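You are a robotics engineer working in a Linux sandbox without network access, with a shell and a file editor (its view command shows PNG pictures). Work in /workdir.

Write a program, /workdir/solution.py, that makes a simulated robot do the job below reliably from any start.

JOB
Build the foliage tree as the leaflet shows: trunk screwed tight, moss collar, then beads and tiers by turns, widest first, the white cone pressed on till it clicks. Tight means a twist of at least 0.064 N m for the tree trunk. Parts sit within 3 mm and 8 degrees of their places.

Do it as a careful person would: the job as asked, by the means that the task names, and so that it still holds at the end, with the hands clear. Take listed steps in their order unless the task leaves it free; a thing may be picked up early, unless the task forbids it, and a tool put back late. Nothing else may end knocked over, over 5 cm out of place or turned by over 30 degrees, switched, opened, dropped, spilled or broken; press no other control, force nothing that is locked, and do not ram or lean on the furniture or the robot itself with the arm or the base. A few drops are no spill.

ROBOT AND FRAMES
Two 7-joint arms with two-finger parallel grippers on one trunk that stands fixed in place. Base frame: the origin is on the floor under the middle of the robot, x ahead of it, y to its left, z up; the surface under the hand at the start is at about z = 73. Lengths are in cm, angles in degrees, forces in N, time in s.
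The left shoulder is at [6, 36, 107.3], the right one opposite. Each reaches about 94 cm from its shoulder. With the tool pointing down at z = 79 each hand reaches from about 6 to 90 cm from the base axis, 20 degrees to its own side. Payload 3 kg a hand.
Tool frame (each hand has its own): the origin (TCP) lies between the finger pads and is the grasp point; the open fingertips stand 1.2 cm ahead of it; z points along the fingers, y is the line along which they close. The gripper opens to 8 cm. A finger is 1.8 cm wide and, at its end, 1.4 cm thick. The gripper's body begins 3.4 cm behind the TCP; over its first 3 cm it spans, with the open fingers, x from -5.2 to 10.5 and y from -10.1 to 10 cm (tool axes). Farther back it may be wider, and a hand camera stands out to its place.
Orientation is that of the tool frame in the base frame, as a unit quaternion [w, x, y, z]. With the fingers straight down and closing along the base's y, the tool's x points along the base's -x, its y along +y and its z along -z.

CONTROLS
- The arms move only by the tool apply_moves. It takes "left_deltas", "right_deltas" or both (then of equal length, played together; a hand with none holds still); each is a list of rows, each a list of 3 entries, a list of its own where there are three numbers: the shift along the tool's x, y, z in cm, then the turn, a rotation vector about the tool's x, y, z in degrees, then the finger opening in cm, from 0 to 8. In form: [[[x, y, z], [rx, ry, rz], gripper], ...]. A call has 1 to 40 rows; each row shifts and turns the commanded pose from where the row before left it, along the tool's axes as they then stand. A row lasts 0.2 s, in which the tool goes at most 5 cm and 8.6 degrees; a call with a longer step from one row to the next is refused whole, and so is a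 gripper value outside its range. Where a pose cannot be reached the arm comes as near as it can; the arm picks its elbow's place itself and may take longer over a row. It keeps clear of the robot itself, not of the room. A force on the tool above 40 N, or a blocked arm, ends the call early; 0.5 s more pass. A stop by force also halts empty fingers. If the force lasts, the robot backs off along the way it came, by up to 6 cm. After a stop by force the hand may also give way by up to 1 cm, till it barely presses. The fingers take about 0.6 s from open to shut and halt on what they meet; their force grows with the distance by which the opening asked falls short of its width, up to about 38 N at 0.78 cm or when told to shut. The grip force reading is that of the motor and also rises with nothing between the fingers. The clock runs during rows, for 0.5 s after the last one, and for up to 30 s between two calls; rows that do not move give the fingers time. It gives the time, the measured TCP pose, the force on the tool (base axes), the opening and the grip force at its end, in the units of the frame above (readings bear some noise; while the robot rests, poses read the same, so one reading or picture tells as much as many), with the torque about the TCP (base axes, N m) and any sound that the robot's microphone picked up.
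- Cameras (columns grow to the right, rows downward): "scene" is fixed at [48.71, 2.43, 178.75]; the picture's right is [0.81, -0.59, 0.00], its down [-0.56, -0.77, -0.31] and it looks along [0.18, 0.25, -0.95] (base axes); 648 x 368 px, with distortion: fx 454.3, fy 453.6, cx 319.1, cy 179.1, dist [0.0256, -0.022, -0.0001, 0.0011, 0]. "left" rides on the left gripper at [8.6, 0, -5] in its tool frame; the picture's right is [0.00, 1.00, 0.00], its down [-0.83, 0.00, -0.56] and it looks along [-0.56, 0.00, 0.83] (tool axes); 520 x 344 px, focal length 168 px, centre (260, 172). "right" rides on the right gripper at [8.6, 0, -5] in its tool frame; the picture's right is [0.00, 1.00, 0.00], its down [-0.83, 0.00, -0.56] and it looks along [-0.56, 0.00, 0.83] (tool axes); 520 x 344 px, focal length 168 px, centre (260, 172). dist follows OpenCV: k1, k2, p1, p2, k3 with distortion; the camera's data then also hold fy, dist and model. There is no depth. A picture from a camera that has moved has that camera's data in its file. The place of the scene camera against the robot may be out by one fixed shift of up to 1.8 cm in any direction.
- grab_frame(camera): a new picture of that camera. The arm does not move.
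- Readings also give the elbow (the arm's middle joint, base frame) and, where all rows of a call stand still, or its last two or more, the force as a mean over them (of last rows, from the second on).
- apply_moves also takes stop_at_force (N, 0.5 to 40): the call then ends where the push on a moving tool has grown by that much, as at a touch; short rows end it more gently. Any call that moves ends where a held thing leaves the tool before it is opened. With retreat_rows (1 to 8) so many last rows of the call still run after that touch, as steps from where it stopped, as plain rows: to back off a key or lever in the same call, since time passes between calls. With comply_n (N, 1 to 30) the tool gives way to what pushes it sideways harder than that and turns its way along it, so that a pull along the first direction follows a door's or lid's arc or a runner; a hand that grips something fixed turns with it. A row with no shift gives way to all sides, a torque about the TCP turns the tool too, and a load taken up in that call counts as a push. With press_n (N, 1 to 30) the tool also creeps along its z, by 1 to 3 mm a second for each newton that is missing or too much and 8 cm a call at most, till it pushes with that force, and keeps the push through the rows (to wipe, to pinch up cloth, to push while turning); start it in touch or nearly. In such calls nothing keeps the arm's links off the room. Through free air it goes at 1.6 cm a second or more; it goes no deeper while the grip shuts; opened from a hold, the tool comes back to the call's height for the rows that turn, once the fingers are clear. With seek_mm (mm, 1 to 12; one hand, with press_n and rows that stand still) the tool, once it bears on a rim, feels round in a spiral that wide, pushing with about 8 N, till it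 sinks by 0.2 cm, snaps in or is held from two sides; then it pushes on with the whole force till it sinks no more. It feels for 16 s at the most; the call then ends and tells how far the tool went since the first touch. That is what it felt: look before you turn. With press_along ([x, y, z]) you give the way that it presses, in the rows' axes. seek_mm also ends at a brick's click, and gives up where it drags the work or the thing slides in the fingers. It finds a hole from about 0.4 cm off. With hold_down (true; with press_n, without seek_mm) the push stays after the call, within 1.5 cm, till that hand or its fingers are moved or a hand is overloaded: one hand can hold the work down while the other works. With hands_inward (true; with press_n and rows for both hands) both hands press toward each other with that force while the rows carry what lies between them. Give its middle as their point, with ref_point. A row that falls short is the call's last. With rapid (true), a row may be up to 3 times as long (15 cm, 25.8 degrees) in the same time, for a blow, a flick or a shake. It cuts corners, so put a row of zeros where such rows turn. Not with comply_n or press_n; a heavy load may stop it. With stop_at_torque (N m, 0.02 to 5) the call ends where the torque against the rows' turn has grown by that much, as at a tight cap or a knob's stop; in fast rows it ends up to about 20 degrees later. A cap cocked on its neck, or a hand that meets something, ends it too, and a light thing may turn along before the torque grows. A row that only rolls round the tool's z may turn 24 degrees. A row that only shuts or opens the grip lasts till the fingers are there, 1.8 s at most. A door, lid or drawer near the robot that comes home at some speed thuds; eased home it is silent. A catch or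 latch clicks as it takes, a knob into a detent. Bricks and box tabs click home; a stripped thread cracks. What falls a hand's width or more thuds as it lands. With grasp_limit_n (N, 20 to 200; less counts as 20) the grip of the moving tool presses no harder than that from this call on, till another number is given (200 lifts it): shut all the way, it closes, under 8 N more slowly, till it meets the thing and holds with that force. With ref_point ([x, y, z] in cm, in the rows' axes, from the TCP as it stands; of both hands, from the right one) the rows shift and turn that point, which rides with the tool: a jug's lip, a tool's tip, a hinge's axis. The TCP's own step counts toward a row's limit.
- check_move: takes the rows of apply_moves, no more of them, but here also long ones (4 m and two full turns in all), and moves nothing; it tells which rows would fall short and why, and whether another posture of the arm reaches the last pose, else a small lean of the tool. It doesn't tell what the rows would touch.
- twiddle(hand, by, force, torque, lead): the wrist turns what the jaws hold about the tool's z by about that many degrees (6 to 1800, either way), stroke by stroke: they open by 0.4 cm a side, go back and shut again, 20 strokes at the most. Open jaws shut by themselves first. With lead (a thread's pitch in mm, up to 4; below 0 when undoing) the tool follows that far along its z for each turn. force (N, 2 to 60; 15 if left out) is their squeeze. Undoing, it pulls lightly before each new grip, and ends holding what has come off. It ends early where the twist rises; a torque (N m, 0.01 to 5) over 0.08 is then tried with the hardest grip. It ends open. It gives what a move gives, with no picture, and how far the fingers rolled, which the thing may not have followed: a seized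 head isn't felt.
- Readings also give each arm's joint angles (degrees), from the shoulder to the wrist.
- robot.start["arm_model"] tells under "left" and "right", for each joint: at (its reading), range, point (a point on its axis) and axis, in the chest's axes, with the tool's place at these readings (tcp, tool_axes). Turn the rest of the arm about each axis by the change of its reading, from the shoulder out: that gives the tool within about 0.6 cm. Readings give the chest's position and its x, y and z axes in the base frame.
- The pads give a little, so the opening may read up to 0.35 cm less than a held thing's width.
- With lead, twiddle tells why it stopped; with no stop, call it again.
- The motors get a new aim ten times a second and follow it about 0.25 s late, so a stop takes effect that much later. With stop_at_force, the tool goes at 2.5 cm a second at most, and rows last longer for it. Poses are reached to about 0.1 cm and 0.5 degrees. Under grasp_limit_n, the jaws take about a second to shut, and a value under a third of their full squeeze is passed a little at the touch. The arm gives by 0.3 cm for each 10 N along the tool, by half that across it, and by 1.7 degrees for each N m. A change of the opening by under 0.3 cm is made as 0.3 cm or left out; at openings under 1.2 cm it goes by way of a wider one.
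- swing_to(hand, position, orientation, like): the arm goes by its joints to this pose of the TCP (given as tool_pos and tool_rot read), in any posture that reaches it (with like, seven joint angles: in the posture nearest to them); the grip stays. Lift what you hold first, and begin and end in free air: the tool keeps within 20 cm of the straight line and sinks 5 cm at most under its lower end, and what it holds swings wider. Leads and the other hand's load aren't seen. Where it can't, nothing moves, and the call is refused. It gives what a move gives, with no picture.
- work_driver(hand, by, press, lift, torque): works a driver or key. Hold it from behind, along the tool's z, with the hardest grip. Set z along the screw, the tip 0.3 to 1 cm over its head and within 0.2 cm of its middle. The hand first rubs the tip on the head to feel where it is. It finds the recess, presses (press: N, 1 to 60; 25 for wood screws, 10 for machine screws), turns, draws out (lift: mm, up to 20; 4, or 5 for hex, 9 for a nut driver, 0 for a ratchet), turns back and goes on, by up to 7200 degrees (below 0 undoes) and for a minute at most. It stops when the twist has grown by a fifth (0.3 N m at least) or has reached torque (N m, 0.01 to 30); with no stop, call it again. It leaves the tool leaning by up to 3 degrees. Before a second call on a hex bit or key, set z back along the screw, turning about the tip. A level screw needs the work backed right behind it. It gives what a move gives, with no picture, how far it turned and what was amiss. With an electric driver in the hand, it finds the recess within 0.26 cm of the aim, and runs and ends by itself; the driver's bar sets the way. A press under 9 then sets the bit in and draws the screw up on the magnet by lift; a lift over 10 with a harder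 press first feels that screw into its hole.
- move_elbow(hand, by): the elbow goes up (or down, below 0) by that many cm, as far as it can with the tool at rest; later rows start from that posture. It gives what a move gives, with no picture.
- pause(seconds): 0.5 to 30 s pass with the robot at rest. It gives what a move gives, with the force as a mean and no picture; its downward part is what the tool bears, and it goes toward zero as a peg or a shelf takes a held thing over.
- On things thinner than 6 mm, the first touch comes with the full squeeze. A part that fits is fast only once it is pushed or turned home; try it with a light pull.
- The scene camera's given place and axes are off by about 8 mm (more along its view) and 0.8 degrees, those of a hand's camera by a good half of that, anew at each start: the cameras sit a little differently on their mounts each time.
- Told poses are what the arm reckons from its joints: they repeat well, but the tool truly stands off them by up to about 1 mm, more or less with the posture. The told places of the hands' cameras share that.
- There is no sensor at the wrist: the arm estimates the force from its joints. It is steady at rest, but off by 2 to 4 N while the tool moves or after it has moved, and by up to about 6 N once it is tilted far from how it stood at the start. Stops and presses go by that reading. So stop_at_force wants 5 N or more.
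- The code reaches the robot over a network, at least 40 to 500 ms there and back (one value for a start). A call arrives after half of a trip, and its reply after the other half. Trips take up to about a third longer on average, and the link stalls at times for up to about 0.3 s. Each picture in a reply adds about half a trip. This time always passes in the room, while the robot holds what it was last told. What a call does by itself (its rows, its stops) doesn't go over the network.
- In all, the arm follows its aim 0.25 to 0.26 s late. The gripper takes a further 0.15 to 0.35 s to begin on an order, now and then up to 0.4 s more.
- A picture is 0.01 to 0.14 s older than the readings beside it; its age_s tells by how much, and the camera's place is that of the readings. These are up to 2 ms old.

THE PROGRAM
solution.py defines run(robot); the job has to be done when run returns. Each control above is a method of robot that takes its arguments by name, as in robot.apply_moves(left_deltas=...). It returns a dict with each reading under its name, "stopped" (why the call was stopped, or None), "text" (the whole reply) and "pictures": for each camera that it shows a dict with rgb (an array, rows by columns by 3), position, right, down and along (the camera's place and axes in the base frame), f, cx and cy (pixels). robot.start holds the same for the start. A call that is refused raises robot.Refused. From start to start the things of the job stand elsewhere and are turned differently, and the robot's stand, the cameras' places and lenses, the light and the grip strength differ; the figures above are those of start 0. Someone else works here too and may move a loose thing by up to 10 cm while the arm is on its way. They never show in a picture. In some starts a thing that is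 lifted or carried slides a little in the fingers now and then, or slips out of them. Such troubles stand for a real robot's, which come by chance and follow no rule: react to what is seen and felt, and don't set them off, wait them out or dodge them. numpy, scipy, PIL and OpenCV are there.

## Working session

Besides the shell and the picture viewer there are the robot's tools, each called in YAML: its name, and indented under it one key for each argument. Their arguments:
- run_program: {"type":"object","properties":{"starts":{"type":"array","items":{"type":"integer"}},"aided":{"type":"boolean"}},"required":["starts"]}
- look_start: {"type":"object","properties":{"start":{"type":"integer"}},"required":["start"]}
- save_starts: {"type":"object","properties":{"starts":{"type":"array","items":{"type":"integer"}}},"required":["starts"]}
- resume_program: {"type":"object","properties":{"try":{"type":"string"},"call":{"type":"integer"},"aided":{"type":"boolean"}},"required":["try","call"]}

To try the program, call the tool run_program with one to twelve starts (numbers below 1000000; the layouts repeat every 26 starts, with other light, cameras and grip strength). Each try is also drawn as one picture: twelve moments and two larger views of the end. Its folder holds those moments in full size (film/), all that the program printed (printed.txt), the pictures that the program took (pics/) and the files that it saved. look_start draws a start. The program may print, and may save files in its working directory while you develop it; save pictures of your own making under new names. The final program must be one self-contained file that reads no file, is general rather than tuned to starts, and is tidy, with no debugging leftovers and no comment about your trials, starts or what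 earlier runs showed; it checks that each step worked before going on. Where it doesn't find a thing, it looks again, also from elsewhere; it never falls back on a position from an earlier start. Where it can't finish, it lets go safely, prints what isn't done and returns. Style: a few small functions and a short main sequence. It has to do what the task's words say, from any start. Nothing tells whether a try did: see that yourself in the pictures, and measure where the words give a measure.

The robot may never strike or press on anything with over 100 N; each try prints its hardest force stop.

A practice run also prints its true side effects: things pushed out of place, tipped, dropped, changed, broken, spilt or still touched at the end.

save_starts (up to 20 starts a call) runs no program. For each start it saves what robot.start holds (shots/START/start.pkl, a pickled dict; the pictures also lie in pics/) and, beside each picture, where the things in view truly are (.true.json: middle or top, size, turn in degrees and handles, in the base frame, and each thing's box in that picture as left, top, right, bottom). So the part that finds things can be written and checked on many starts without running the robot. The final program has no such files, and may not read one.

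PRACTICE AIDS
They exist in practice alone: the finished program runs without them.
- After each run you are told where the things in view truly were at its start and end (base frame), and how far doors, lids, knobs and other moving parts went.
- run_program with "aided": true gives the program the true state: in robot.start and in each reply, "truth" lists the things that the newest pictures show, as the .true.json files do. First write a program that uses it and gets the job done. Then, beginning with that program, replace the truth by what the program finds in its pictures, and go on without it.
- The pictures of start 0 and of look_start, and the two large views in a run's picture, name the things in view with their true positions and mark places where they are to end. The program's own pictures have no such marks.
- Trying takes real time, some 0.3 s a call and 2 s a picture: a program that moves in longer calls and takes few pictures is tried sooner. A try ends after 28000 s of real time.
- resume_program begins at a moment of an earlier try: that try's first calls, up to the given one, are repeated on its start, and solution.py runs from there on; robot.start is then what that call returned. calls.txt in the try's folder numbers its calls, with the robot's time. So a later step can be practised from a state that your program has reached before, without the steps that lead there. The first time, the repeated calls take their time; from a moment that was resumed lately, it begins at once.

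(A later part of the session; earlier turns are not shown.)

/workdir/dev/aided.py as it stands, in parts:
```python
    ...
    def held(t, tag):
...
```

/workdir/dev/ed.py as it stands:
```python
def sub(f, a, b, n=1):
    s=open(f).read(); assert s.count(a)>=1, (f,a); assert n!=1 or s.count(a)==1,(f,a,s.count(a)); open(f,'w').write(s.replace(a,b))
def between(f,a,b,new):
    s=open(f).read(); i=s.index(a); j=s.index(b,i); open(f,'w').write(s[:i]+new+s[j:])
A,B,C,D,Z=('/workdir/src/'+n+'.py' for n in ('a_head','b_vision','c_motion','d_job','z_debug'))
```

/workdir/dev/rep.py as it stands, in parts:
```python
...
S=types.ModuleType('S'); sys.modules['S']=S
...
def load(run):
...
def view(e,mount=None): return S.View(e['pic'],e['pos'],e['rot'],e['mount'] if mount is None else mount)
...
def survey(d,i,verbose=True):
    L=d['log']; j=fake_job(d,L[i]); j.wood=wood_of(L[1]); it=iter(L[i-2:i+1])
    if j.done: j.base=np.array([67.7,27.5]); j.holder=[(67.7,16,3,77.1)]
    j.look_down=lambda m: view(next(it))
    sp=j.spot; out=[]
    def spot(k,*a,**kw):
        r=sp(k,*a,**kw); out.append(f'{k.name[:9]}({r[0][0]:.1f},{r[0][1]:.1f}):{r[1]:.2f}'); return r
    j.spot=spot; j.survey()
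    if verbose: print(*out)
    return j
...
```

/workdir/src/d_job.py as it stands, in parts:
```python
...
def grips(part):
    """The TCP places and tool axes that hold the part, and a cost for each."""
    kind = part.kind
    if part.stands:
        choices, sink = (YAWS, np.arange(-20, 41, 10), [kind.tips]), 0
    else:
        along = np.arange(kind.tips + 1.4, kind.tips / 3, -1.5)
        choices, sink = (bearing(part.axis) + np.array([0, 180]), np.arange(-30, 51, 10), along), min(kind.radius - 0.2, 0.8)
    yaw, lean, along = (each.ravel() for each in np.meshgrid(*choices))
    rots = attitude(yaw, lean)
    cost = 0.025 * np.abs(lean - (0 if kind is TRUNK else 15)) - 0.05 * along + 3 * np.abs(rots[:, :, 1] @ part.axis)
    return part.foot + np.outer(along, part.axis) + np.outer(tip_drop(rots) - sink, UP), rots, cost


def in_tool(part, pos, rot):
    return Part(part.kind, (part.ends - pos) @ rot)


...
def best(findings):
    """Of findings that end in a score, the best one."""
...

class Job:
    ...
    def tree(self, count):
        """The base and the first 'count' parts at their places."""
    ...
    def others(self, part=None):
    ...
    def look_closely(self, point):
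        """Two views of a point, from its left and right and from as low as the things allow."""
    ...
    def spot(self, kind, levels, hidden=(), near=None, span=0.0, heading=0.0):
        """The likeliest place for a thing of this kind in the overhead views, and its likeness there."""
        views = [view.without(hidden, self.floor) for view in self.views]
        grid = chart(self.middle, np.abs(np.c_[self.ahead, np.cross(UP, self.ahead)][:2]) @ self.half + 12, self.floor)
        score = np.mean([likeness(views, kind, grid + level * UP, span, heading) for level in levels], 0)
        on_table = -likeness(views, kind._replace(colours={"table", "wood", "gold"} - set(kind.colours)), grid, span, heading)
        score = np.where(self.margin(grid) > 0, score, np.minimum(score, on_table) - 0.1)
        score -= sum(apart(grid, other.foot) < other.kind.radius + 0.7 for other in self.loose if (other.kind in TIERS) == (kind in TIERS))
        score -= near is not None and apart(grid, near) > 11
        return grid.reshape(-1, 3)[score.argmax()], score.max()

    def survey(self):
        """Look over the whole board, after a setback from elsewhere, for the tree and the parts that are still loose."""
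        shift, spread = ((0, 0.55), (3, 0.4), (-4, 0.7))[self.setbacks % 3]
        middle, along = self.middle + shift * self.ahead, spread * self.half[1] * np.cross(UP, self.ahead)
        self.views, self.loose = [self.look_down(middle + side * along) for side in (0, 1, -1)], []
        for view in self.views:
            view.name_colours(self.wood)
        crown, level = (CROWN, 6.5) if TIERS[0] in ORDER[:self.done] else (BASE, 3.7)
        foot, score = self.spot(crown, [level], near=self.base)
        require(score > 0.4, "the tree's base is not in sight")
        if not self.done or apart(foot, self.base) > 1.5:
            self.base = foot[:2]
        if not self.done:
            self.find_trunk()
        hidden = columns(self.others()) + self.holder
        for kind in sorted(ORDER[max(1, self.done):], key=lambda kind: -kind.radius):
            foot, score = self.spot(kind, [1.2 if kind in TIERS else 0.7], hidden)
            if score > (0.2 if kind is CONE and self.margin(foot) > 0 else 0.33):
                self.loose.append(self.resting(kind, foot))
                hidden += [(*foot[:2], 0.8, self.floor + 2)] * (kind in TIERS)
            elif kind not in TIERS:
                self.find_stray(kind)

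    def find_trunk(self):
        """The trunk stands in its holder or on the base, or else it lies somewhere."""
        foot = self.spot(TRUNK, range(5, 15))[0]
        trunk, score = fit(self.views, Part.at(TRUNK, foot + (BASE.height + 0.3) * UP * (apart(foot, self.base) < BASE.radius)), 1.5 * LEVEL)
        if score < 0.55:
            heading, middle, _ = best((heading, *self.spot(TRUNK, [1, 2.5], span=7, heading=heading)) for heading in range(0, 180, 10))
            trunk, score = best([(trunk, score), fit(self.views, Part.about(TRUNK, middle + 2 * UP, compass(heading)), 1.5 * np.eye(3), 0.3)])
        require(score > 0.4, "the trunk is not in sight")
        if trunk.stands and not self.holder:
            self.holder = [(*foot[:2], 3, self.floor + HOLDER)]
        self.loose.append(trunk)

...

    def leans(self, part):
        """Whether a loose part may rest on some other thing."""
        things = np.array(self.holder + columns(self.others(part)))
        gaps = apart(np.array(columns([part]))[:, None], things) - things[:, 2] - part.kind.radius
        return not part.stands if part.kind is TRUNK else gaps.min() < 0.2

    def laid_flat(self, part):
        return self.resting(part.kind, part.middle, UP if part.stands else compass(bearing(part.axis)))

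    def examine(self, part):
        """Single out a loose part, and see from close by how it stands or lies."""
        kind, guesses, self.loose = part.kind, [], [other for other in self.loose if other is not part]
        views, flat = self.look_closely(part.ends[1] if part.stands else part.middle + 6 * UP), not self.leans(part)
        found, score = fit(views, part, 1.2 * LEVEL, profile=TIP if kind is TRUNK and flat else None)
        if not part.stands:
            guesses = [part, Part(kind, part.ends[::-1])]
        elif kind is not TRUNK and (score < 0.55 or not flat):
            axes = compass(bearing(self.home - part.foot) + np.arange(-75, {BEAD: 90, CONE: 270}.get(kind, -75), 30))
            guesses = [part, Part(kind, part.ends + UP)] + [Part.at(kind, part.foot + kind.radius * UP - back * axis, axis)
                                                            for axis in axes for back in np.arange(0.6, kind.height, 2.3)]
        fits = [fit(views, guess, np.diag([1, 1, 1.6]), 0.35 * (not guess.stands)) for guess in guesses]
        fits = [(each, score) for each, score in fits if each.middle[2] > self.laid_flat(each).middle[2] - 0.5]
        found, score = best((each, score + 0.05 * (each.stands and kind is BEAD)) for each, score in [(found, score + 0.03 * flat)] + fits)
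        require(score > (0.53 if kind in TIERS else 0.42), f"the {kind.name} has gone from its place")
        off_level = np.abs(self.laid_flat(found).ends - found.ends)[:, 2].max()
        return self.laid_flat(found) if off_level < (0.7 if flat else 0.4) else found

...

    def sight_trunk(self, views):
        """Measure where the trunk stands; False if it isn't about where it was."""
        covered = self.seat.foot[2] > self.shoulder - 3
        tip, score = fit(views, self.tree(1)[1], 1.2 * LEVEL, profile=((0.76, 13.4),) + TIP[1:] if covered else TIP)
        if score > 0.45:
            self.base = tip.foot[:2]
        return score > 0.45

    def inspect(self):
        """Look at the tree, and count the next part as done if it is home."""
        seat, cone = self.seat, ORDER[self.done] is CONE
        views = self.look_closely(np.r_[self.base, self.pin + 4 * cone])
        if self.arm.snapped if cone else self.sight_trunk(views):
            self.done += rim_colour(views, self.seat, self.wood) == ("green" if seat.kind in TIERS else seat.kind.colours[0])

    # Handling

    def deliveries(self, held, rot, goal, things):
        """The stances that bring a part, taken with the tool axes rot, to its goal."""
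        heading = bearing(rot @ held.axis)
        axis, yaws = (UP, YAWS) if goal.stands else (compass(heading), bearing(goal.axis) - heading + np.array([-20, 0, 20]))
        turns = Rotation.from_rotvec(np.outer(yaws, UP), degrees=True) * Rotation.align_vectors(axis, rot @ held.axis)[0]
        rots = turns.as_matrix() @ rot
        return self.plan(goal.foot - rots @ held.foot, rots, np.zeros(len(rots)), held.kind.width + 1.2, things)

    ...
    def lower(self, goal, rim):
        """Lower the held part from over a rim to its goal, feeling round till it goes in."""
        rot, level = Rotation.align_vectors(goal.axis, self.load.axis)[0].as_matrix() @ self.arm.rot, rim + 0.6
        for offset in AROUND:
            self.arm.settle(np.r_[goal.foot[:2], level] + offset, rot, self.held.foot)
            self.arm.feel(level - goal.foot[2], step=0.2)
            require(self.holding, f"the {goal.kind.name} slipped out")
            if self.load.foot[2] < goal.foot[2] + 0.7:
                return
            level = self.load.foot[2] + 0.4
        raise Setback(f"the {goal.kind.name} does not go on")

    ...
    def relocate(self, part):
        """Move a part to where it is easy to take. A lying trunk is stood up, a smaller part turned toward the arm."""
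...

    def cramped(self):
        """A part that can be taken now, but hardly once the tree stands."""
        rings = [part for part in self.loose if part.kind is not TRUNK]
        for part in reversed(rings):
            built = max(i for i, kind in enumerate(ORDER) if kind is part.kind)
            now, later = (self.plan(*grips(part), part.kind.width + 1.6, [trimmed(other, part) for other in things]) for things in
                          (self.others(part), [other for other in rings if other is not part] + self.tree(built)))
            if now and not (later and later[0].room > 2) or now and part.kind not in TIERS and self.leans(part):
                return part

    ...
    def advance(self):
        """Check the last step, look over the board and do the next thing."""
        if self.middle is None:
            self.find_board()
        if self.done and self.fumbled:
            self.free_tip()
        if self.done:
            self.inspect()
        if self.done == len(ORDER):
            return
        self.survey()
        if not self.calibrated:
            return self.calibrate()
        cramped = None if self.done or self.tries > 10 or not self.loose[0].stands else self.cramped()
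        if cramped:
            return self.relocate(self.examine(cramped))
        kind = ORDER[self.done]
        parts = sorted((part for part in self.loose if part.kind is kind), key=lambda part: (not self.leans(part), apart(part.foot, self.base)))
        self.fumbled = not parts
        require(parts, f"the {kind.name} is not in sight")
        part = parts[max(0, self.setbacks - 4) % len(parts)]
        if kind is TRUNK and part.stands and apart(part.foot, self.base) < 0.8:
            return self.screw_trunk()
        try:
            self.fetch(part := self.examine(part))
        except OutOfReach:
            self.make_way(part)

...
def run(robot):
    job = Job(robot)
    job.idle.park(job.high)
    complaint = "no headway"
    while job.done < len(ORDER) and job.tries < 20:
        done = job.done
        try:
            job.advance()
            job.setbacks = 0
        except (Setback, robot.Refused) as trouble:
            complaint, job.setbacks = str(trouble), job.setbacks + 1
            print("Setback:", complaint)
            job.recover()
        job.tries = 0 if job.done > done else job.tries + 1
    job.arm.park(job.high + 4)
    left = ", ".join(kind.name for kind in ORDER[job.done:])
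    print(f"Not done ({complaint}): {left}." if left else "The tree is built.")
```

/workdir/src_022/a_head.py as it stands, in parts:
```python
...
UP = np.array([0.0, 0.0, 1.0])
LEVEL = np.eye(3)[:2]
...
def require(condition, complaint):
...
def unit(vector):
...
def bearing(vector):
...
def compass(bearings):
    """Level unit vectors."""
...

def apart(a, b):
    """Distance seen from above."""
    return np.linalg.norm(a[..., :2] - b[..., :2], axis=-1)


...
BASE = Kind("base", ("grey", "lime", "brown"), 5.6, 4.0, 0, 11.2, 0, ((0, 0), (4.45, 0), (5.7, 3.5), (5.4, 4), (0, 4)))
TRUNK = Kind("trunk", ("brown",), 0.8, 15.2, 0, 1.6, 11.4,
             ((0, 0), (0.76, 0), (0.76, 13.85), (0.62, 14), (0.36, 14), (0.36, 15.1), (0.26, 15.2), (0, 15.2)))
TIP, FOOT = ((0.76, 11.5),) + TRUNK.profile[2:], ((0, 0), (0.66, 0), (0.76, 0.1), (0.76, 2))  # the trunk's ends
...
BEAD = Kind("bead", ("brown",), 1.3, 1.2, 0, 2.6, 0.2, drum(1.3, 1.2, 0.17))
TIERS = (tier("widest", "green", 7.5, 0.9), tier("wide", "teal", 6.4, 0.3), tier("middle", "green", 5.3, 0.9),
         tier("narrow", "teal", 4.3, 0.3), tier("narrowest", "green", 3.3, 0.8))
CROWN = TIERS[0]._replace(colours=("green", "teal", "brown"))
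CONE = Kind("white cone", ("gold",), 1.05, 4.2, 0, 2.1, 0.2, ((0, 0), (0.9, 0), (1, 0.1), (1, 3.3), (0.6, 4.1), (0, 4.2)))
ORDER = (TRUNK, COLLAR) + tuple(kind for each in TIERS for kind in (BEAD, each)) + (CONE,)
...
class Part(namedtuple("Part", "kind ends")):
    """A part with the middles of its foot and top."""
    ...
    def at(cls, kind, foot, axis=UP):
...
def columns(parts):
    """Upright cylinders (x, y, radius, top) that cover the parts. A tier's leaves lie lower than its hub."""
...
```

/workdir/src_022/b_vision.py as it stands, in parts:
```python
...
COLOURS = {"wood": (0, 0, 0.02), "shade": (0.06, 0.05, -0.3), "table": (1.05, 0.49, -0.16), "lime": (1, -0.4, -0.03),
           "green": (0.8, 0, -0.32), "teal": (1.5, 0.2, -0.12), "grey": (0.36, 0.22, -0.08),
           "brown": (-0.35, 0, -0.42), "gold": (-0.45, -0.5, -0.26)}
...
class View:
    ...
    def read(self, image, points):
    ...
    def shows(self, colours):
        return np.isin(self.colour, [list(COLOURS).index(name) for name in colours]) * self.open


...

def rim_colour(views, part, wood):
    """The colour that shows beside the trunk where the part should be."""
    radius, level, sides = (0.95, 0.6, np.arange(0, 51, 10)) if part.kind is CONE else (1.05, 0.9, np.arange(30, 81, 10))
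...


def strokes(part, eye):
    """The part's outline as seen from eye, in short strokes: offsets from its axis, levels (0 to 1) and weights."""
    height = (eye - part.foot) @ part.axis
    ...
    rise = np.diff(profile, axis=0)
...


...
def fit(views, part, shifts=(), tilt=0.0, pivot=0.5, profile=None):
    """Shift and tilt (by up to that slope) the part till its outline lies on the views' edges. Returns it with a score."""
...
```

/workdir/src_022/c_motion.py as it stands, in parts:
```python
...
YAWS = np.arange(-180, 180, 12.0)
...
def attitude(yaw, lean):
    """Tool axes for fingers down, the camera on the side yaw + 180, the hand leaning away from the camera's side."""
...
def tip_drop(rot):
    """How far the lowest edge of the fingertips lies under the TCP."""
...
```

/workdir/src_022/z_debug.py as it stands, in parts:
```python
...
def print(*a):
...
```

```bash
cd /workdir/dev; cat t39.py; echo ------; cat t49.py; echo ------; cat t45.py; echo -----; cat mock.py; echo ----; cat m8.py; echo; cat plans.txt; cat ../src/y_drops.py
```

```text
from rep import *
import time
def ex(n,iviews,kind,verbose=False):
    d=load(n); L=d['log']; isurvey=max(i for i in range(iviews) if L[i]['tag'].startswith('survey'))
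    j=survey(d,isurvey,False); j.look_closely=lambda p:[view(e) for e in L[iviews-1:iviews+1]]
    F=[f for f in d['fits'] if f['pic']==iviews and 'examine' in f['tag']]
    p=S.Part(kind,F[0]['start']); j.loose=[q for q in j.loose if not(q.kind is kind and S.apart(q.foot,p.foot)<1.5)]+[p]
    t0=time.time(); fit=S.fit; out=[]
    def logfit(*a,**k):
        r=fit(*a,**k); out.append(r); return r
    S.fit=logfit
    try: f=j.examine(p)
    except S.Setback as e: print(n,iviews,e); return
    finally: S.fit=fit
    t=min((t for t in L[iviews]['things'] if t['kind']==kind.name),key=lambda t:np.linalg.norm(t['p']-f.middle))
    print(n,iviews,kind.name,'leans',j.leans(f),'found',f.middle,f.axis,'err',f.middle-t['p'],'tilt',t['tilt'],'%.1fs'%(time.time()-t0))
    if verbose:
        for r,s in [out[0]]+sorted(out[1:],key=lambda r:-r[1])[:4]: print('      %.2f'%s,r.middle,r.axis,'err',r.middle-t['p'])
if __name__=='__main__':
  import sys
  for n,ii in (('022_start117',(137,145)),('022_start5',(23,29)),('022_start219',(151,165)),('022_start226',(120,128)),('018_start4',(53,81)),('018_start115',(118,134))):
    d=load(n)
    for i in ii:
        k=[f['kind'] for f in d['fits'] if f['pic']==i and 'examine' in f['tag']][0]
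        ex(n,i,KINDS[k],len(sys.argv)>1)
------
from rep import *
import time,sys
sets=pickle.load(open('/tmp/tiers.pkl','rb'))
c0=S.contrast
def make(lam):
    def contrast(view,part,tries,gap):
        a=np.linalg.svd([part.axis])[2][1:]; ring=1.17*S.compass(np.arange(0,360,15))[:,:2]@a
        face=view.read(view.tone[...,2],tries[:,1:]-0.05*part.axis+ring)
        return c0(view,part,tries,gap)-lam*np.abs(np.diff(face,axis=1)).mean(1)
    return contrast
for lam,reach in ((0,2.2),(2,2.2),(4,2.2)):
  print(lam,reach); S.contrast=make(lam)
  for n,i,V,p,t,things in sets[:6]+sets[8:20:4]+sets[20::2]:
    k=p.kind; near=things[np.argmin(S.apart(things,p.foot)-things[:,2])]; away=S.compass(S.bearing(p.foot[:2]-near[:2]))
    t0=time.time()
    F=[S.fit(V,S.Part.at(k,p.foot+r*S.UP,S.unit(S.UP+away*r/k.radius)),np.diag([reach,reach,0.4])) for r in (0,0.8,1.6,2.4,3.2,4)]
    f,s=S.best(F)
    aw=S.compass(S.bearing(t['p'][:2]-near[:2])); ax=S.unit(S.UP+aw*np.tan(np.radians(t['tilt'])))
    tr=S.fit(V,S.Part.at(k,t['p']-0.3*ax,ax),np.diag([.3,.3,.3]))[1]
    print(n[-8:],i,k.name[:7],'%.2f true %.2f'%(s,tr),np.array([x[1] for x in F]),'start',(p.foot-t['p'])[:2],'err',f.foot+0.3*f.axis-t['p'],'tilt %.0f/%d'%(np.degrees(np.arccos(f.axis[2])),t['tilt']))
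------
from rep import *
import sys,os
R={}
for r in sorted(glob.glob('/workdir/runs/02[23]_*')):
    d=load(os.path.basename(r)); L=d['log']; wood=wood_of(L[1])
    idx=[i for i,e in enumerate(L) if e['tag'].startswith('inspect') and e['done']>=11]
    for i in idx[::2][:5]:
        V=[view(L[i]),view(L[i+1])]
        T=[t for t in L[i]['things'] if t['kind']=='white cone']
        on=bool(T and T[0]['p'][2]>93)
        F=[f for f in d['fits'] if f['tag'].endswith('sight_trunk') and f['pic']<i][-1]
        part=S.Part.at(S.CONE,np.r_[F['ends'][0,:2],L[i]['floor']+4+14.1])
        sides=np.arange(0,51,10); row=[S.fit(V,part,0.4*S.LEVEL)[1]]
        for lev in (0.6,0.9,1.2,1.5):
            rims=[part.foot+lev*S.UP+0.95*S.compass(S.bearing(v.eye-part.foot)+np.array([sides,-sides])) for v in V]
            row+=list(np.median([v.read(v.tone,rim) for v,rim in zip(V,rims)],(0,1,2))-wood)
        R.setdefault((on,L[i]['done']),[]).append(row)
for k,v in R.items(): print(k,len(v)); print(np.min(v,0)); print(np.max(v,0))
-----
"""A crude stand-in robot, to catch exceptions and to try the planner on odd poses."""
from rep import *
import copy,time
UP=S.UP
def rgb(name):
    a,b,c=np.array(S.COLOURS[name])+[-0.35,-0.26,2.58] if name in S.COLOURS else {'dark':(0.5,0.1,1.9),'white':(0.3,.2,2.6),'hub':(0.63,-.22,2.26)}[name]
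    g=2*c; return tuple(float(x) for x in np.clip(np.exp([g-a/3,g,g+b])-12,0,255))
class Mock:
    class Refused(Exception): pass
    def __init__(s,start=1,drop=None,verbose=False):
        s.start=pickle.load(open(f'/workdir/shots/{start}/start.pkl','rb')); s.arm=S.Arm(s,'left'); s.state={k:v for k,v in s.start.items()}
        s.pos,s.rot,s.gap,s.q=s.arm.pos,s.arm.rot,8.0,s.arm.joints; a=S.Arm(s,'right'); s.other=(a,a.pos,a.rot,8.0,a.joints); s.held=None; s.n=0; s.drop=drop; s.verbose=verbose; s.clicked=False
        T=S.TIERS; P=lambda k,x,y: S.Part.at(k,np.array([x,y,74.1+k.rest]))
        s.parts=[P(S.BASE,67.7,27.5),P(S.TRUNK,67.7,16),P(S.COLLAR,67.2,40),P(S.CONE,85.4,30.5)]+[P(S.BEAD,*p) for p in ((70.2,9),(72.3,3),(79.7,21.7),(79.7,27.5),(79.7,33.3))]+[P(k,*p) for k,p in zip(T,((82.7,58),(83.7,-3.5),(81.7,11.3),(79.7,42.7),(69.2,50)))]
        s.stack=78.1; s.order=[]; s.axis=np.array([67.7,27.5,0]); s.worst=99
    def use(s,h):
        if h!=s.arm.side: s.other,(s.arm,s.pos,s.rot,s.gap,s.q)=(s.arm,s.pos,s.rot,s.gap,s.q),s.other
    def reply(s,stopped=None,text=''):
        s.n+=1; s.state=dict(s.state,stopped=stopped,text=text,**{s.arm.side+k:v for k,v in dict(_tool_pos=s.pos.round(2).tolist(),_tool_rot=np.roll(Rotation.from_matrix(s.rot).as_quat(),1).tolist(),_finger_gap=s.gap).items()})
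        s.state[s.arm.side+'_joint angles']=s.q.tolist(); return s.state
    def pause(s,**k): return s.reply()
    def sync(s):
        if s.held:
            k=s.parts[s.held[0]].kind; e=s.pos+s.held[1]@s.rot.T
            s.parts[s.held[0]]=S.Part(k,e[::-1] if k is S.BEAD and e[1,2]<e[0,2]-.5 else e)
    def swing_to(s,hand,position,orientation,like):
        s.use(hand); s.pos,s.rot,s.q=np.array(position),Rotation.from_quat(np.roll(orientation,-1)).as_matrix(),np.array(like); s.sync(); return s.reply()
    def support(s,p,held=False):
        d=S.apart(p.foot,s.axis); k=p.kind
        if not p.stands: return 74.1+k.radius
        if k is S.TRUNK: return 78.5 if d<.25 else 79.5 if d<1.15 else 78.1 if d<5.5 else 74.1
        if S.apart(s.parts[1].foot,s.axis)<.3 and d<k.width/2+.3: return 93.3 if d>.25 else s.stack if k is not S.CONE else 92.1 if s.clicked else 92.5
        return 74.1+k.rest
    def let_go(s):
        i=s.held[0]; p=s.parts[i]; s.held=None; z=s.support(p)
        if p.stands and S.apart(p.foot,s.axis)<.25:
            s.parts[i]=S.Part.at(p.kind,s.axis+z*UP)
            if p.kind is not S.TRUNK and i not in s.order: s.stack+=p.kind.height; s.order.append(i)
        else: s.parts[i]=S.Part.at(p.kind,np.r_[p.foot[:2],z],UP if p.stands else S.compass(S.bearing(p.axis)))
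    def apply_moves(s,left_deltas=None,right_deltas=None,stop_at_force=None):
        s.use('left' if left_deltas else 'right'); left_deltas=left_deltas or right_deltas
        assert 1<=len(left_deltas)<=40; text=''
        for sh,tu,g in left_deltas:
            assert np.linalg.norm(sh)<=5 and np.linalg.norm(tu)<=8.6 and 0<=g<=8
            s.pos=s.pos+s.rot@sh; s.rot=s.rot@Rotation.from_rotvec(tu,degrees=True).as_matrix(); s.sync()
            if s.held and g>s.gap+.2: s.let_go()
            if not s.held:
                for i,p in enumerate(s.parts[1:],1):
                    e=(p.ends-s.pos)@s.rot; pts=np.linspace(*e,40)
                    if g<p.kind.width<=s.gap+.01 and ((np.abs(pts[:,1])<1)&(np.abs(pts[:,0])<1.3)&(np.abs(pts[:,2])<1.2)).any(): s.held=(i,e*[1,0,1]); s.gap=p.kind.width-.12; s.sync(); break
                else: s.gap=g
            if s.held and s.drop and (new:=s.drop(s,s.parts[s.held[0]])) is not None:
                s.parts[s.held[0]]=new; s.held=None; s.gap=0; return s.reply('left the tool')
            under=74.1-(s.pos[2]-S.tip_drop(s.rot))
            if s.held:
                p=s.parts[s.held[0]]
                if p.kind is S.CONE and (stop_at_force or 0)>20 and S.apart(p.foot,s.axis)<.25 and not s.clicked: s.clicked=True; text='heard: snap'
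                under=max(under,s.support(p)-p.foot[2]) if (s.rot@sh)[2]<-1e-3 else under
            if under>0.01: s.pos=s.pos+under*UP; s.sync(); return s.reply('touch',text)
        q,spare=s.arm.inverse(s.pos[None],s.rot[None],s.q[None]); s.q=q[0]; s.worst=min(s.worst,spare[0])
        return s.reply(None,text)
    def twiddle(s,**k):
        ok=S.apart(s.parts[1].foot,s.axis)<.3 and S.apart(s.pos,s.axis)<.5
        if ok: s.parts[1]=S.Part.at(S.TRUNK,s.axis+78.1*UP)
        s.gap=2.5; return s.reply('the torque asked for' if ok else None)
    def grab_frame(s,camera):
        pic=dict(s.start['pictures'][camera],rgb=np.zeros((344,520,3),np.uint8)); v=S.View(pic,s.pos,s.rot,s.arm.mount)
        yy,xx=np.mgrid[:344,:520]; ray=np.dstack([(xx-v.centre[0])/v.focal,(yy-v.centre[1])/v.focal,np.ones_like(xx)])@v.axes.T
        hit=v.eye+ray*((74.1-v.eye[2])/np.minimum(ray[...,2],-1e-3))[...,None]
        im=np.where(((np.abs(hit[...,0]-76.2)<16)&(np.abs(hit[...,1]-27.5)<41))[...,None],rgb('wood'),rgb('table')).astype(np.uint8)
        solids=[]
        def cyl(p,r0,z0,r1,z1,col,dz=0):
            a,b=np.linalg.svd([p.axis])[2][1:]; t=np.linspace(0,6.283,32)[:,None]; c=np.cos(t)*a+np.sin(t)*b
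            pts=np.r_[p.foot+z0*p.axis+r0*c,p.foot+z1*p.axis+r1*c]; solids.append((max(p.foot[2]+z*p.axis[2] for z in (z0,z1))+dz,pts,col))
        for p in s.parts:
            k=p.kind
            if k is S.BASE: cyl(p,4.45,0,5.7,3.5,'grey'); cyl(p,5.7,3.5,5.4,4,'grey')
            elif k is S.TRUNK: [cyl(p,.76,z,.76,z+.5,'brown',-.3) for z in np.arange(0,13.9,.5)]; cyl(p,.36,14,.36,15.2,'brown')
            elif k is S.CONE: cyl(p,1,0,1,1.35,'gold'); cyl(p,.6,1.8,1,2.8,'white'); cyl(p,1,2.8,.6,4.1,'white')
            elif k in S.TIERS: cyl(p,k.radius,0,1.5,.6,k.colours[0]); cyl(p,1.4,0.6,1.4,1.35,'hub'); cyl(p,.86,1.35,.86,1.35,'dark',.01)
            else: cyl(p,k.radius,0.05,k.radius,k.height-.05,k.colours[0]); p.stands and cyl(p,.7,k.height,.7,k.height,'shade',.01)
        for _,pts,col in sorted(solids,key=lambda x:x[0]):
            if ((pts-v.eye)@v.axes[:,2]).min()>1: cv2.fillConvexPoly(im,cv2.convexHull((v.project(pts)*16).astype(np.int32)),rgb(col),cv2.LINE_AA,4)
        pic['rgb']=np.clip(im+np.random.normal(0,2,im.shape),0,255).astype(np.uint8); s.pic=pic['rgb']; s.n+=1
        return {'pictures':{camera:pic}}
def lying(k,x,y,h): return S.Part.about(k,np.array([x,y,74.1+k.radius]),S.compass(h))
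if __name__=='__main__':
    todo={**({S.TRUNK:lying(S.TRUNK,74,16,60)} if sys.argv[-1]=="t" else {}),S.CONE:lying(S.CONE,66,-4,20),S.BEAD:lying(S.BEAD,66,60,70)} if len(sys.argv)>1 else {}
    m=Mock(drop=lambda s,p: todo.pop(p.kind,None) if p.foot[2]>85 else None); t=time.time()
    if todo: m.parts[10]=S.Part.at(S.TIERS[1],np.array([85.5,-7,74.4]))
    _f=S.Job.examine
    def ex(j,p):
        r=_f(j,p); r.stands or print('examined',r.kind.name,r.foot,r.axis); return r
    S.Job.examine=ex
    S.run(m); print(m.n,[m.parts[i].kind.name for i in m.order],m.clicked,m.worst,time.time()-t)
----
from mock import *
m=Mock()
f=S.Job.set_down
def g(j,goal): f(j,goal); print(goal.kind.name,j.source.foot,'->',goal.foot)
S.Job.set_down=g
S.run(m); print(m.n,m.worst)

{240:{'trunk':('down',0.05,0.2,4)},
 241:{'trunk':('down',0.05,0.2,4)},
 242:{'trunk':('down',0.05,0.2,2.5),'bead':('down',0.1,0.9)},
 243:{'tier':('down',0.1,0.9),'cone':('down',0.1,0.9)},
}


# ---------------------------------------------------------------- development: drop things on purpose
_PLANS = __PLANS__
_move = Arm.move
_DROPPED = set()
def _scenario():
    return _PLANS.get(tuple(np.round(LOG.start['pictures']['scene']['position'], 2)))
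def _drop_move(self, pos, rot=None, step=3.5, **options):
    plan = self.side == 'left' and JOB.held is not None and _scenario()
    if plan and self.gap > 1 and abs(pos[2] - self.pos[2]) > 4.6:
        where = _where(); key = (JOB.done, 'relocate' in where and JOB.held.kind.name)
        name = JOB.held.kind.name.split()[-1]; way = 'up' if pos[2] > self.pos[2] else 'down'
        rule = plan.get(('s' if key[1] else '') + name)
        if rule and rule[0] == way and key not in _DROPPED and 'carry' in where and 'recover' not in where:
            _DROPPED.add(key)
            rng = np.random.default_rng(LOG.n); share = rng.uniform(*rule[1:3])
            off = np.r_[rng.normal(0, rule[3], 2), 0] if len(rule) > 3 else 0
            _move(self, self.pos + share * (pos - self.pos) + off, rot, step, **options)
            print('TEST DROP', JOB.held.kind.name, JOB.load.foot)
            self.grip(JOB.held.kind.width + 1.2); self.rest(); self.rest()
            _move(self, np.r_[self.pos[:2], JOB.high]); self.grip(0); self.state["stopped"] = "test drop"
            return 'test drop'
    return _move(self, pos, rot, step, **options)
Arm.move = _drop_move
```

```bash
cd /workdir/dev; ls -la /tmp/tiers.pkl; cat t50.py; timeout 500 python t50.py 2>&1 | tail -50; cat t53.py
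```

```text
-rw-r--r-- 1 agent agent 154597301 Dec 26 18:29 /tmp/tiers.pkl
from rep import *
import re,os
for r in sorted(glob.glob('/workdir/runs/0[12]*_start*')):
    if not os.path.exists(r+'/notes.txt') or int(os.path.basename(r)[:3])<15: continue
    N=open(r+'/notes.txt').read().split('\n')
    ev=[]
    for k,l in enumerate(N):
        m=re.match(r'  #(\d+) \S+ (\w+) (\S+) \[([^\]]*)\]',l)
        if m: last=(int(m[1]),m[2],np.array(eval(m[4])))
        if m and 'held thing left' in l: ev.append((*last,'real'))
        if l.startswith('PRINT TEST DROP'): ev.append((*last,'test'))
    if not ev: continue
    d=pickle.load(open(r+'/log.pkl','rb')); L=d['log']
    for n,how,pos,kind in ev:
        a=[e for e in L if e['n']<n and e['tag'].startswith('survey')][-3:]; b=[e for e in L if e['n']>n and e['tag'].startswith('survey')][:3]
        name=[f['kind'] for f in d['fits'] if f['tag'].endswith('take') and L[f['pic']]['n']<n]
        if not b or not name or not b[0]['truth']: continue
        name=name[-1]
        def lst(es): return [(np.array(t['centre']),t['tilt']) for e in es for t in e['truth'] if NAMES.get(t['name'])==name]
        new=[(p,t) for p,t in lst(b) if min([np.linalg.norm(p-q) for q,_ in lst(a)]+[9])>0.4]
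        if new and S.apart(new[0][0],np.array([67.7,27.5]))<0.5 and kind=='test': continue
        print(os.path.basename(r)[:3],r.split('start')[1],kind,how,name[:9],'from',pos.round(0),*(('to',new[0][0],'tilt',new[0][1],'d %.0f'%S.apart(new[0][0],pos),'axis %.0f'%S.apart(new[0][0],np.array([67.7,27.5]))) if new else ('?',)))
018 5 test apply white con from [85. 30. 97.] to [78.6 35.4 75.1] tilt 90 d 8 axis 13
022 10 test apply trunk from [ 67.  16. 101.] ?
022 2 test apply white con from [68. 59. 98.] to [68.5 59.2 76.2] tilt 0 d 0 axis 32
022 2 test apply bead from [ 80.  22. 101.] ?
022 2 test apply trunk from [68. 27. 99.] to [71.  17.9 77.1] tilt 111 d 9 axis 10
022 2 real apply trunk from [65. 66. 91.] to [65.6 64.7 81.7] tilt 0 d 1 axis 37
022 206 test apply trunk from [68. 25. 97.] to [67.9 25.2 85.7] tilt 0 d 0 axis 2
022 206 real apply wide tier from [ 84.  -4. 103.] ?
022 219 test apply bead from [ 80.  22. 102.] ?
022 219 test apply white con from [68. 27. 98.] to [73.  17.8 75.1] tilt 90 d 10 axis 11
022 226 real apply white con from [67. 59. 94.] to [69.3 61.2 75.1] tilt 90 d 3 axis 34
022 226 test apply bead from [68. 28. 99.] to [67.9 36.4 74.7] tilt 0 d 8 axis 9
022 226 test apply bead from [68. 28. 98.] to [100.7  70.3  74.2] tilt 90 d 53 axis 54
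022 226 real apply wide tier from [84. -3. 90.] ?
022 226 real swing wide tier from [ 83.   2. 104.] to [83.5  4.7 76.1] tilt 11 d 3 axis 28
022 226 test apply bead from [68. 28. 98.] to [89.2 83.8 74.2] tilt 90 d 59 axis 60
022 230 test apply narrowest from [68. 28. 99.] to [65.8 35.6 75.2] tilt 0 d 8 axis 8
022 230 real apply narrowest from [ 68.  28. 103.] to [65.8 35.6 75.2] tilt 0 d 8 axis 8
022 230 real swing narrowest from [ 69.  40. 103.] to [68.6 40.6 75.2] tilt 0 d 1 axis 13
022 5 test apply white con from [85. 30. 96.] to [83.3 33.2 75.1] tilt 95 d 4 axis 17
022 5 test apply bead from [80. 27. 90.] ?
022 5 test apply bead from [79. 33. 99.] ?
022 5 real apply wide tier from [ 84.  -4. 103.] ?
022 5 test apply bead from [ 80.  22. 101.] ?
022 5 test apply bead from [72.  3. 96.] ?
022 5 test apply bead from [80. 22. 94.] ?
022 9 test apply white con from [68. 60. 98.] to [68.2 59.8 76.2] tilt 0 d 0 axis 32
022 9 test apply widest ti from [83. 58. 93.] ?
022 9 test apply wide tier from [84. -3. 95.] ?
022 9 test apply middle ti from [82. 11. 94.] ?
022 9 test apply narrow ti from [80. 43. 99.] ?
022 9 test apply narrowest from [69. 50. 98.] ?
022 9 real apply narrowest from [ 69.  50. 103.] ?
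023 240 test apply trunk from [ 65.  28. 102.] to [65.5 28.1 85.7] tilt 0 d 0 axis 2
023 241 real apply bead from [65.  4. 85.] to [64.9  4.2 74.7] tilt 0 d 0 axis 23
023 241 test apply trunk from [ 66.  28. 102.] to [65.4 27.7 85.7] tilt 0 d 0 axis 2
023 241 real apply trunk from [ 68.  27. 101.] to [79.8 21.8 74.9] tilt 90 d 13 axis 13
023 242 real apply white con from [ 86.  30. 103.] to [93.4 23.2 74. ] tilt 95 d 11 axis 26
023 242 test apply trunk from [ 65.  27. 102.] to [65.3 27.1 85.7] tilt 0 d 0 axis 2
023 242 real apply wide tier from [84. -3. 90.] ?
023 242 test apply bead from [68. 28. 98.] to [75.1  1.3 74.7] tilt 180 d 27 axis 27
023 242 real swing bead from [ 72.   3. 103.] to [75.1  1.3 74.7] tilt 180 d 3 axis 27
023 242 test apply bead from [ 68.  28. 102.] ?
023 243 real apply trunk from [68. 16. 98.] to [67.7 14.2 83.3] tilt 15 d 2 axis 13
023 243 real swing white con from [ 69.  51. 103.] to [82.8 51.1 75.1] tilt 95 d 14 axis 28
023 244 real apply bead from [69. -3. 89.] to [69.  -3.2 74.7] tilt 0 d 0 axis 31
023 244 real apply wide tier from [68. 27. 98.] to [67.7 27.4 83.4] tilt 0 d 0 axis 0
023 246 real swing widest ti from [ 68.  27. 103.] to [67.6 27.5 80.5] tilt 0 d 0 axis 0
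023 249 real swing bead from [ 78.  19. 102.] to [70.3 34.7 74.7] tilt 0 d 18 axis 8
023 249 real swing widest ti from [ 75.  35. 104.] to [73.5 33.3 77.8] tilt 22 d 2 axis 8
from rep import *
import os,sys
W=(0,0.35,0.5,0.7)
res={w:([],[]) for w in W}
for r in sorted(glob.glob('/workdir/runs/02[23]_start*')):
    n=os.path.basename(r); d=load(n); L=d['log']
    idx=[i for i,e in enumerate(L) if e['tag'].startswith('survey')][5::3]
    for i in idx[0:16:3]:
        if L[i]['done']>10 or not all(e['tag'].startswith('survey') for e in L[i-2:i+1]): continue
        try: j=survey(d,i,False)
        except S.Setback: continue
        T=[]
        for e in L[i-2:i+1]:
            T+=[t['p'] for t in e['things'] if t['kind']=='bead' and S.apart(t['p'],np.array([67.7,27.5]))>3 and all(S.apart(t['p'],q)>.5 for q in T)]
        j.loose=[p for p in j.loose if p.kind is not S.BEAD and p.kind is not S.CONE]
        hidden=S.columns(j.tree(j.done)+[p for p in j.loose if p.kind is S.TRUNK])+j.holder+[(*p.foot[:2],0.8,j.floor+2) for p in j.loose if p.kind in S.TIERS]
        base=list(j.loose)
        for w in W:
            S.View.shows=lambda self,c:(np.isin(self.colour,[list(S.COLOURS).index(x) for x in c])+w*(c==('brown',))*(self.colour==1))*self.open
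            j.loose=list(base); got=[]
            for k in range(len(T)+1):
                f,s=S.Job.spot(j,S.BEAD,[0.7],hidden); j.loose.append(j.resting(S.BEAD,f))
                ok=any(S.apart(f,q)<1 for q in T); res[w][0 if ok else 1].append((round(s,2),n[-8:],i,f[:2].round(0).tolist()))
for w in W:
    print(w,len(res[w][0]),'true',sorted(res[w][0])[:7],'\n   false',sorted(res[w][1])[::-1][:7])
```

```bash
cd /workdir/dev; cp -r ../src ../src_023; cat > e50.py <<'EOF'
from ed import *
# 1 home test
between(B,'def rim_colour','def strokes','''def is_home(views, part, wood):
    """Whether the part's colour shows beside the trunk where it should be."""
    radius, sides = (0.95, np.arange(0, 51, 10)) if part.kind is CONE else (1.05, np.arange(30, 81, 10))
    rims = (part.foot + 0.9 * UP + radius * compass(bearing(view.eye - part.foot) + np.array([sides, -sides])) for view in views)
    tone = np.median([view.read(view.tone, rim) for view, rim in zip(views, rims)], (0, 1, 2)) - wood
    colour = min(("grey", "lime", "green", "brown", "gold"), key=lambda name: np.linalg.norm(tone - COLOURS[name]))
    return tone[1] < -0.2 if part.kind is CONE else colour == ("green" if part.kind in TIERS else part.kind.colours[0])


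''')
# 7 beads
sub(B,'''        return np.isin(self.colour, [list(COLOURS).index(name) for name in colours]) * self.open
''','''        """Where the colours show; in dull light plain brown looks much like shade."""
        weights = [1 if name in colours else 0.35 * (name == "shade" and colours == BEAD.colours) for name in COLOURS]
        return np.float32(weights)[self.colour] * self.open
''')
# 2 sighting
between(D,'    def sight_trunk','    # Handling','''    def sight_trunk(self, views):
        """Measure where the trunk stands; False if it isn't about where it was."""
        profile = ((0.76, 13.4),) + TIP[1:] if self.seat.foot[2] > self.shoulder - 3 else TIP
        tip, score = best(fit(views, self.tree(1)[1], reach * LEVEL, profile=profile) for reach in (1.2, 2.5))
        if score > 0.5:
            self.base = tip.foot[:2]
        return score > 0.5

    def inspect(self):
        """Look at the tree, and count the next part as done if it is home. False if the tree isn't where it was."""
        cone = ORDER[self.done] is CONE
        views = self.look_closely(np.r_[self.base, self.pin + 4 * cone])
        sighted = cone and is_home(views, self.seat, self.wood) or self.sight_trunk(views)
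        self.done += sighted and is_home(views, self.seat, self.wood) and (self.arm.snapped or not cone)
        return sighted

''')
sub(D,'''    def survey(self):
        """Look over the whole board, after a setback from elsewhere, for the tree and the parts that are still loose."""''',
'''    def survey(self, sighted):
        """Look over the whole board, after a setback from elsewhere, for the parts that are still loose."""''')
between(D,'        crown, level = (CROWN','        if not self.done:\n            self.find_trunk','''        if not sighted:
            self.find_base()
''')
sub(D,'''    def find_trunk(self):''','''    def find_base(self):
        crown, level = (CROWN, 6.5) if TIERS[0] in ORDER[:self.done] else (BASE, 3.7)
        foot, score = self.spot(crown, [level], near=self.base)
        require(score > 0.4, "the tree's base is not in sight")
        if not self.done or apart(foot, self.base) > 2.5:
            self.base = foot[:2]
            require(not self.done, "the tree has been moved")

    def find_trunk(self):''')
sub(D,'''        if self.done:
            self.inspect()
        if self.done == len(ORDER):
            return
        self.survey()
''','''        sighted = self.done > 0 and self.inspect()
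        if self.done == len(ORDER):
            return
        self.survey(sighted)
''')
# 3 wall
sub(D,'''        score -= near is not None and apart(grid, near) > 11
''','''        score -= (grid @ self.wall[:3] + self.wall[3] < 1) | (near is not None and apart(grid, near) > 11)
''')
# 4 leaning tiers
between(D,'    def leans(self','    def laid_flat','''    def nearest(self, part):
        """The gap between a loose part and the nearest other thing, and the way from there to the part."""
        things = np.array(self.holder + columns(self.others(part)))
        gaps = (apart(np.array(columns([part]))[:, None], things) - things[:, 2]).min(0) - part.kind.radius
        return gaps.min(), compass(bearing(part.foot[:2] - things[gaps.argmin(), :2]))

    def leans(self, part):
        """Whether a loose part may rest on some other thing."""
        return not part.stands if part.kind is TRUNK else self.nearest(part)[0] < 0.2

''')
sub(D,'''        views, flat = self.look_closely(part.ends[1] if part.stands else part.middle + 6 * UP), not self.leans(part)
''','''        flat = not self.leans(part)
        views = self.look_closely(part.ends[1] + 3 * UP * (kind in TIERS and not flat) if part.stands else part.middle + 6 * UP)
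''')
sub(D,'''        fits = [(each, score) for each, score in fits if''','''        if kind in TIERS and not flat:
            slope = self.nearest(part)[1] / kind.radius
            fits += [fit(views, Part.at(kind, part.foot + rise * UP, unit(UP + rise * slope)), np.diag([2.2, 2.2, 0.4]))
                     for rise in np.arange(0, 3.3, 0.8)]
        fits = [(each, score) for each, score in fits if''')
between(D,'    if part.stands:\n        choices','def in_tool','''    if part.stands:
        choices, sink, up = (YAWS, np.arange(-20, 41, 10), [kind.tips]), 0, part.axis
    else:
        along, sink, up = np.arange(kind.tips + 1.4, kind.tips / 3, -1.5), min(kind.radius - 0.2, 0.8), UP
        choices = bearing(part.axis) + np.array([0, 180]), np.arange(-30, 51, 10), along
    yaw, lean, along = (each.ravel() for each in np.meshgrid(*choices))
    places = part.foot + np.outer(along, part.axis) + np.outer(tip_drop(attitude(yaw, lean)) - sink, up)
    rots = turning(UP, up) @ attitude(yaw, lean)
    return places, rots, 0.025 * np.abs(lean - (0 if kind is TRUNK else 15)) - 0.05 * along + 12 * np.abs(rots[:, 2, 1])


''')
sub(A,'''def apart(a, b):''','''def turning(start, end):
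    """The least rotation that takes one direction to another."""
    return Rotation.align_vectors(end, start)[0].as_matrix()


def apart(a, b):''')
sub(D,'''        turns = Rotation.from_rotvec(np.outer(yaws, UP), degrees=True) * Rotation.align_vectors(axis, rot @ held.axis)[0]
        rots = turns.as_matrix() @ rot
''','''        rots = Rotation.from_rotvec(np.outer(yaws, UP), degrees=True).as_matrix() @ turning(rot @ held.axis, axis) @ rot
''')
sub(D,'Rotation.align_vectors(goal.axis, self.load.axis)[0].as_matrix() @','turning(self.load.axis, goal.axis) @')
# 5 cramped
sub(D,'''        cramped = None if self.done or self.tries > 10 or not self.loose[0].stands else self.cramped()
        if cramped:
            return self.relocate(self.examine(cramped))
''','')
sub(D,'''        if kind is TRUNK and part.stands and apart(part.foot, self.base) < 0.8:
''','''        if part.stands and self.setbacks < 4 and self.tries < 12 and (cramped := self.cramped(part)):
            return self.relocate(self.examine(cramped))
        if kind is TRUNK and part.stands and apart(part.foot, self.base) < 0.8:
''')
sub(D,'''    def cramped(self):
        """A part that can be taken now, but hardly once the tree stands."""
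        rings = [part for part in self.loose if part.kind is not TRUNK]
''','''    def cramped(self, due):
        """A part besides the one due that can be taken now, but hardly once the tree has grown."""
        rings = [part for part in self.loose if part.kind is not TRUNK and part is not due]
''')
sub(D,'job.tries < 20','job.tries < 30')
EOF
python e50.py; sed -i 's/j.spot=spot; j.survey()/j.spot=spot; j.survey(j.done>0)/' rep.py
cat > t54.py <<'EOF'
from rep import *
import os,sys,time
for r in sorted(glob.glob('/workdir/runs/023_start*'))[4:]:
    n=os.path.basename(r); d=load(n); L=d['log']
    idx=[i for i,e in enumerate(L) if e['tag'].startswith('survey')][5::3]; out=[]; t=time.time()
    for i in idx[:18]:
        try: j=survey(d,i,False)
        except S.Setback as e: out.append(f'{i}:{e}'); continue
        kind=S.ORDER[j.done]
        parts=sorted((p for p in j.loose if p.kind is kind),key=lambda p:(not j.leans(p),S.apart(p.foot,j.base)))
        miss=len(S.ORDER)-j.done-len(j.loose)
        c=parts and j.cramped(parts[0])
        if c or miss: out.append(f'{i}/{j.done}:'+(f'{c.kind.name[:6]}({c.foot[0]:.0f},{c.foot[1]:.0f})' if c else '')+(f' miss{miss}' if miss else ''))
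    print(n,*out,'%.0fs'%(time.time()-t),flush=True)
EOF
timeout 570 python t54.py
```

```text
023_start244 14/0:white (85,30) 20/0:bead(80,22) 26/0:bead(80,27) 142/12: miss1 34s
023_start245 15/0:white (85,30) 21/0:bead(80,22) 27/0:bead(80,28) 33s
023_start246 14/0:white (85,30) 20/0:bead(80,27) 26/0:bead(80,22) 33s
023_start247 15/0:white (85,30) 21/0:bead(80,22) 27/0:bead(80,28) 143/12: miss1 33s
023_start248 15/0:white (85,30) 21/0:bead(79,28) 27/0:bead(80,22) 143/12: miss1 34s
023_start249 14/0:white (85,30) 20/0:bead(80,22) 26/0:bead(79,28) 32/0:bead(70,35) 39/0:bead(70,35) 45/0:bead(70,35) 51/0:bead(70,35) 58/0:bead(70,35) 65/1:bead(70,35) 81/3:bead(70,35) 89/3: miss1 97/3: miss1 104/3:bead(67,21) 111/3: miss1 118/3: miss1 126/3: miss1 133/3: miss1 40s
023_start250 15/0:white (85,30) 21/0:bead(80,28) 27/0:bead(80,22) 37s
023_start251 15/0:white (85,30) 21/0:bead(80,28) 27/0:bead(80,22) 46s
```

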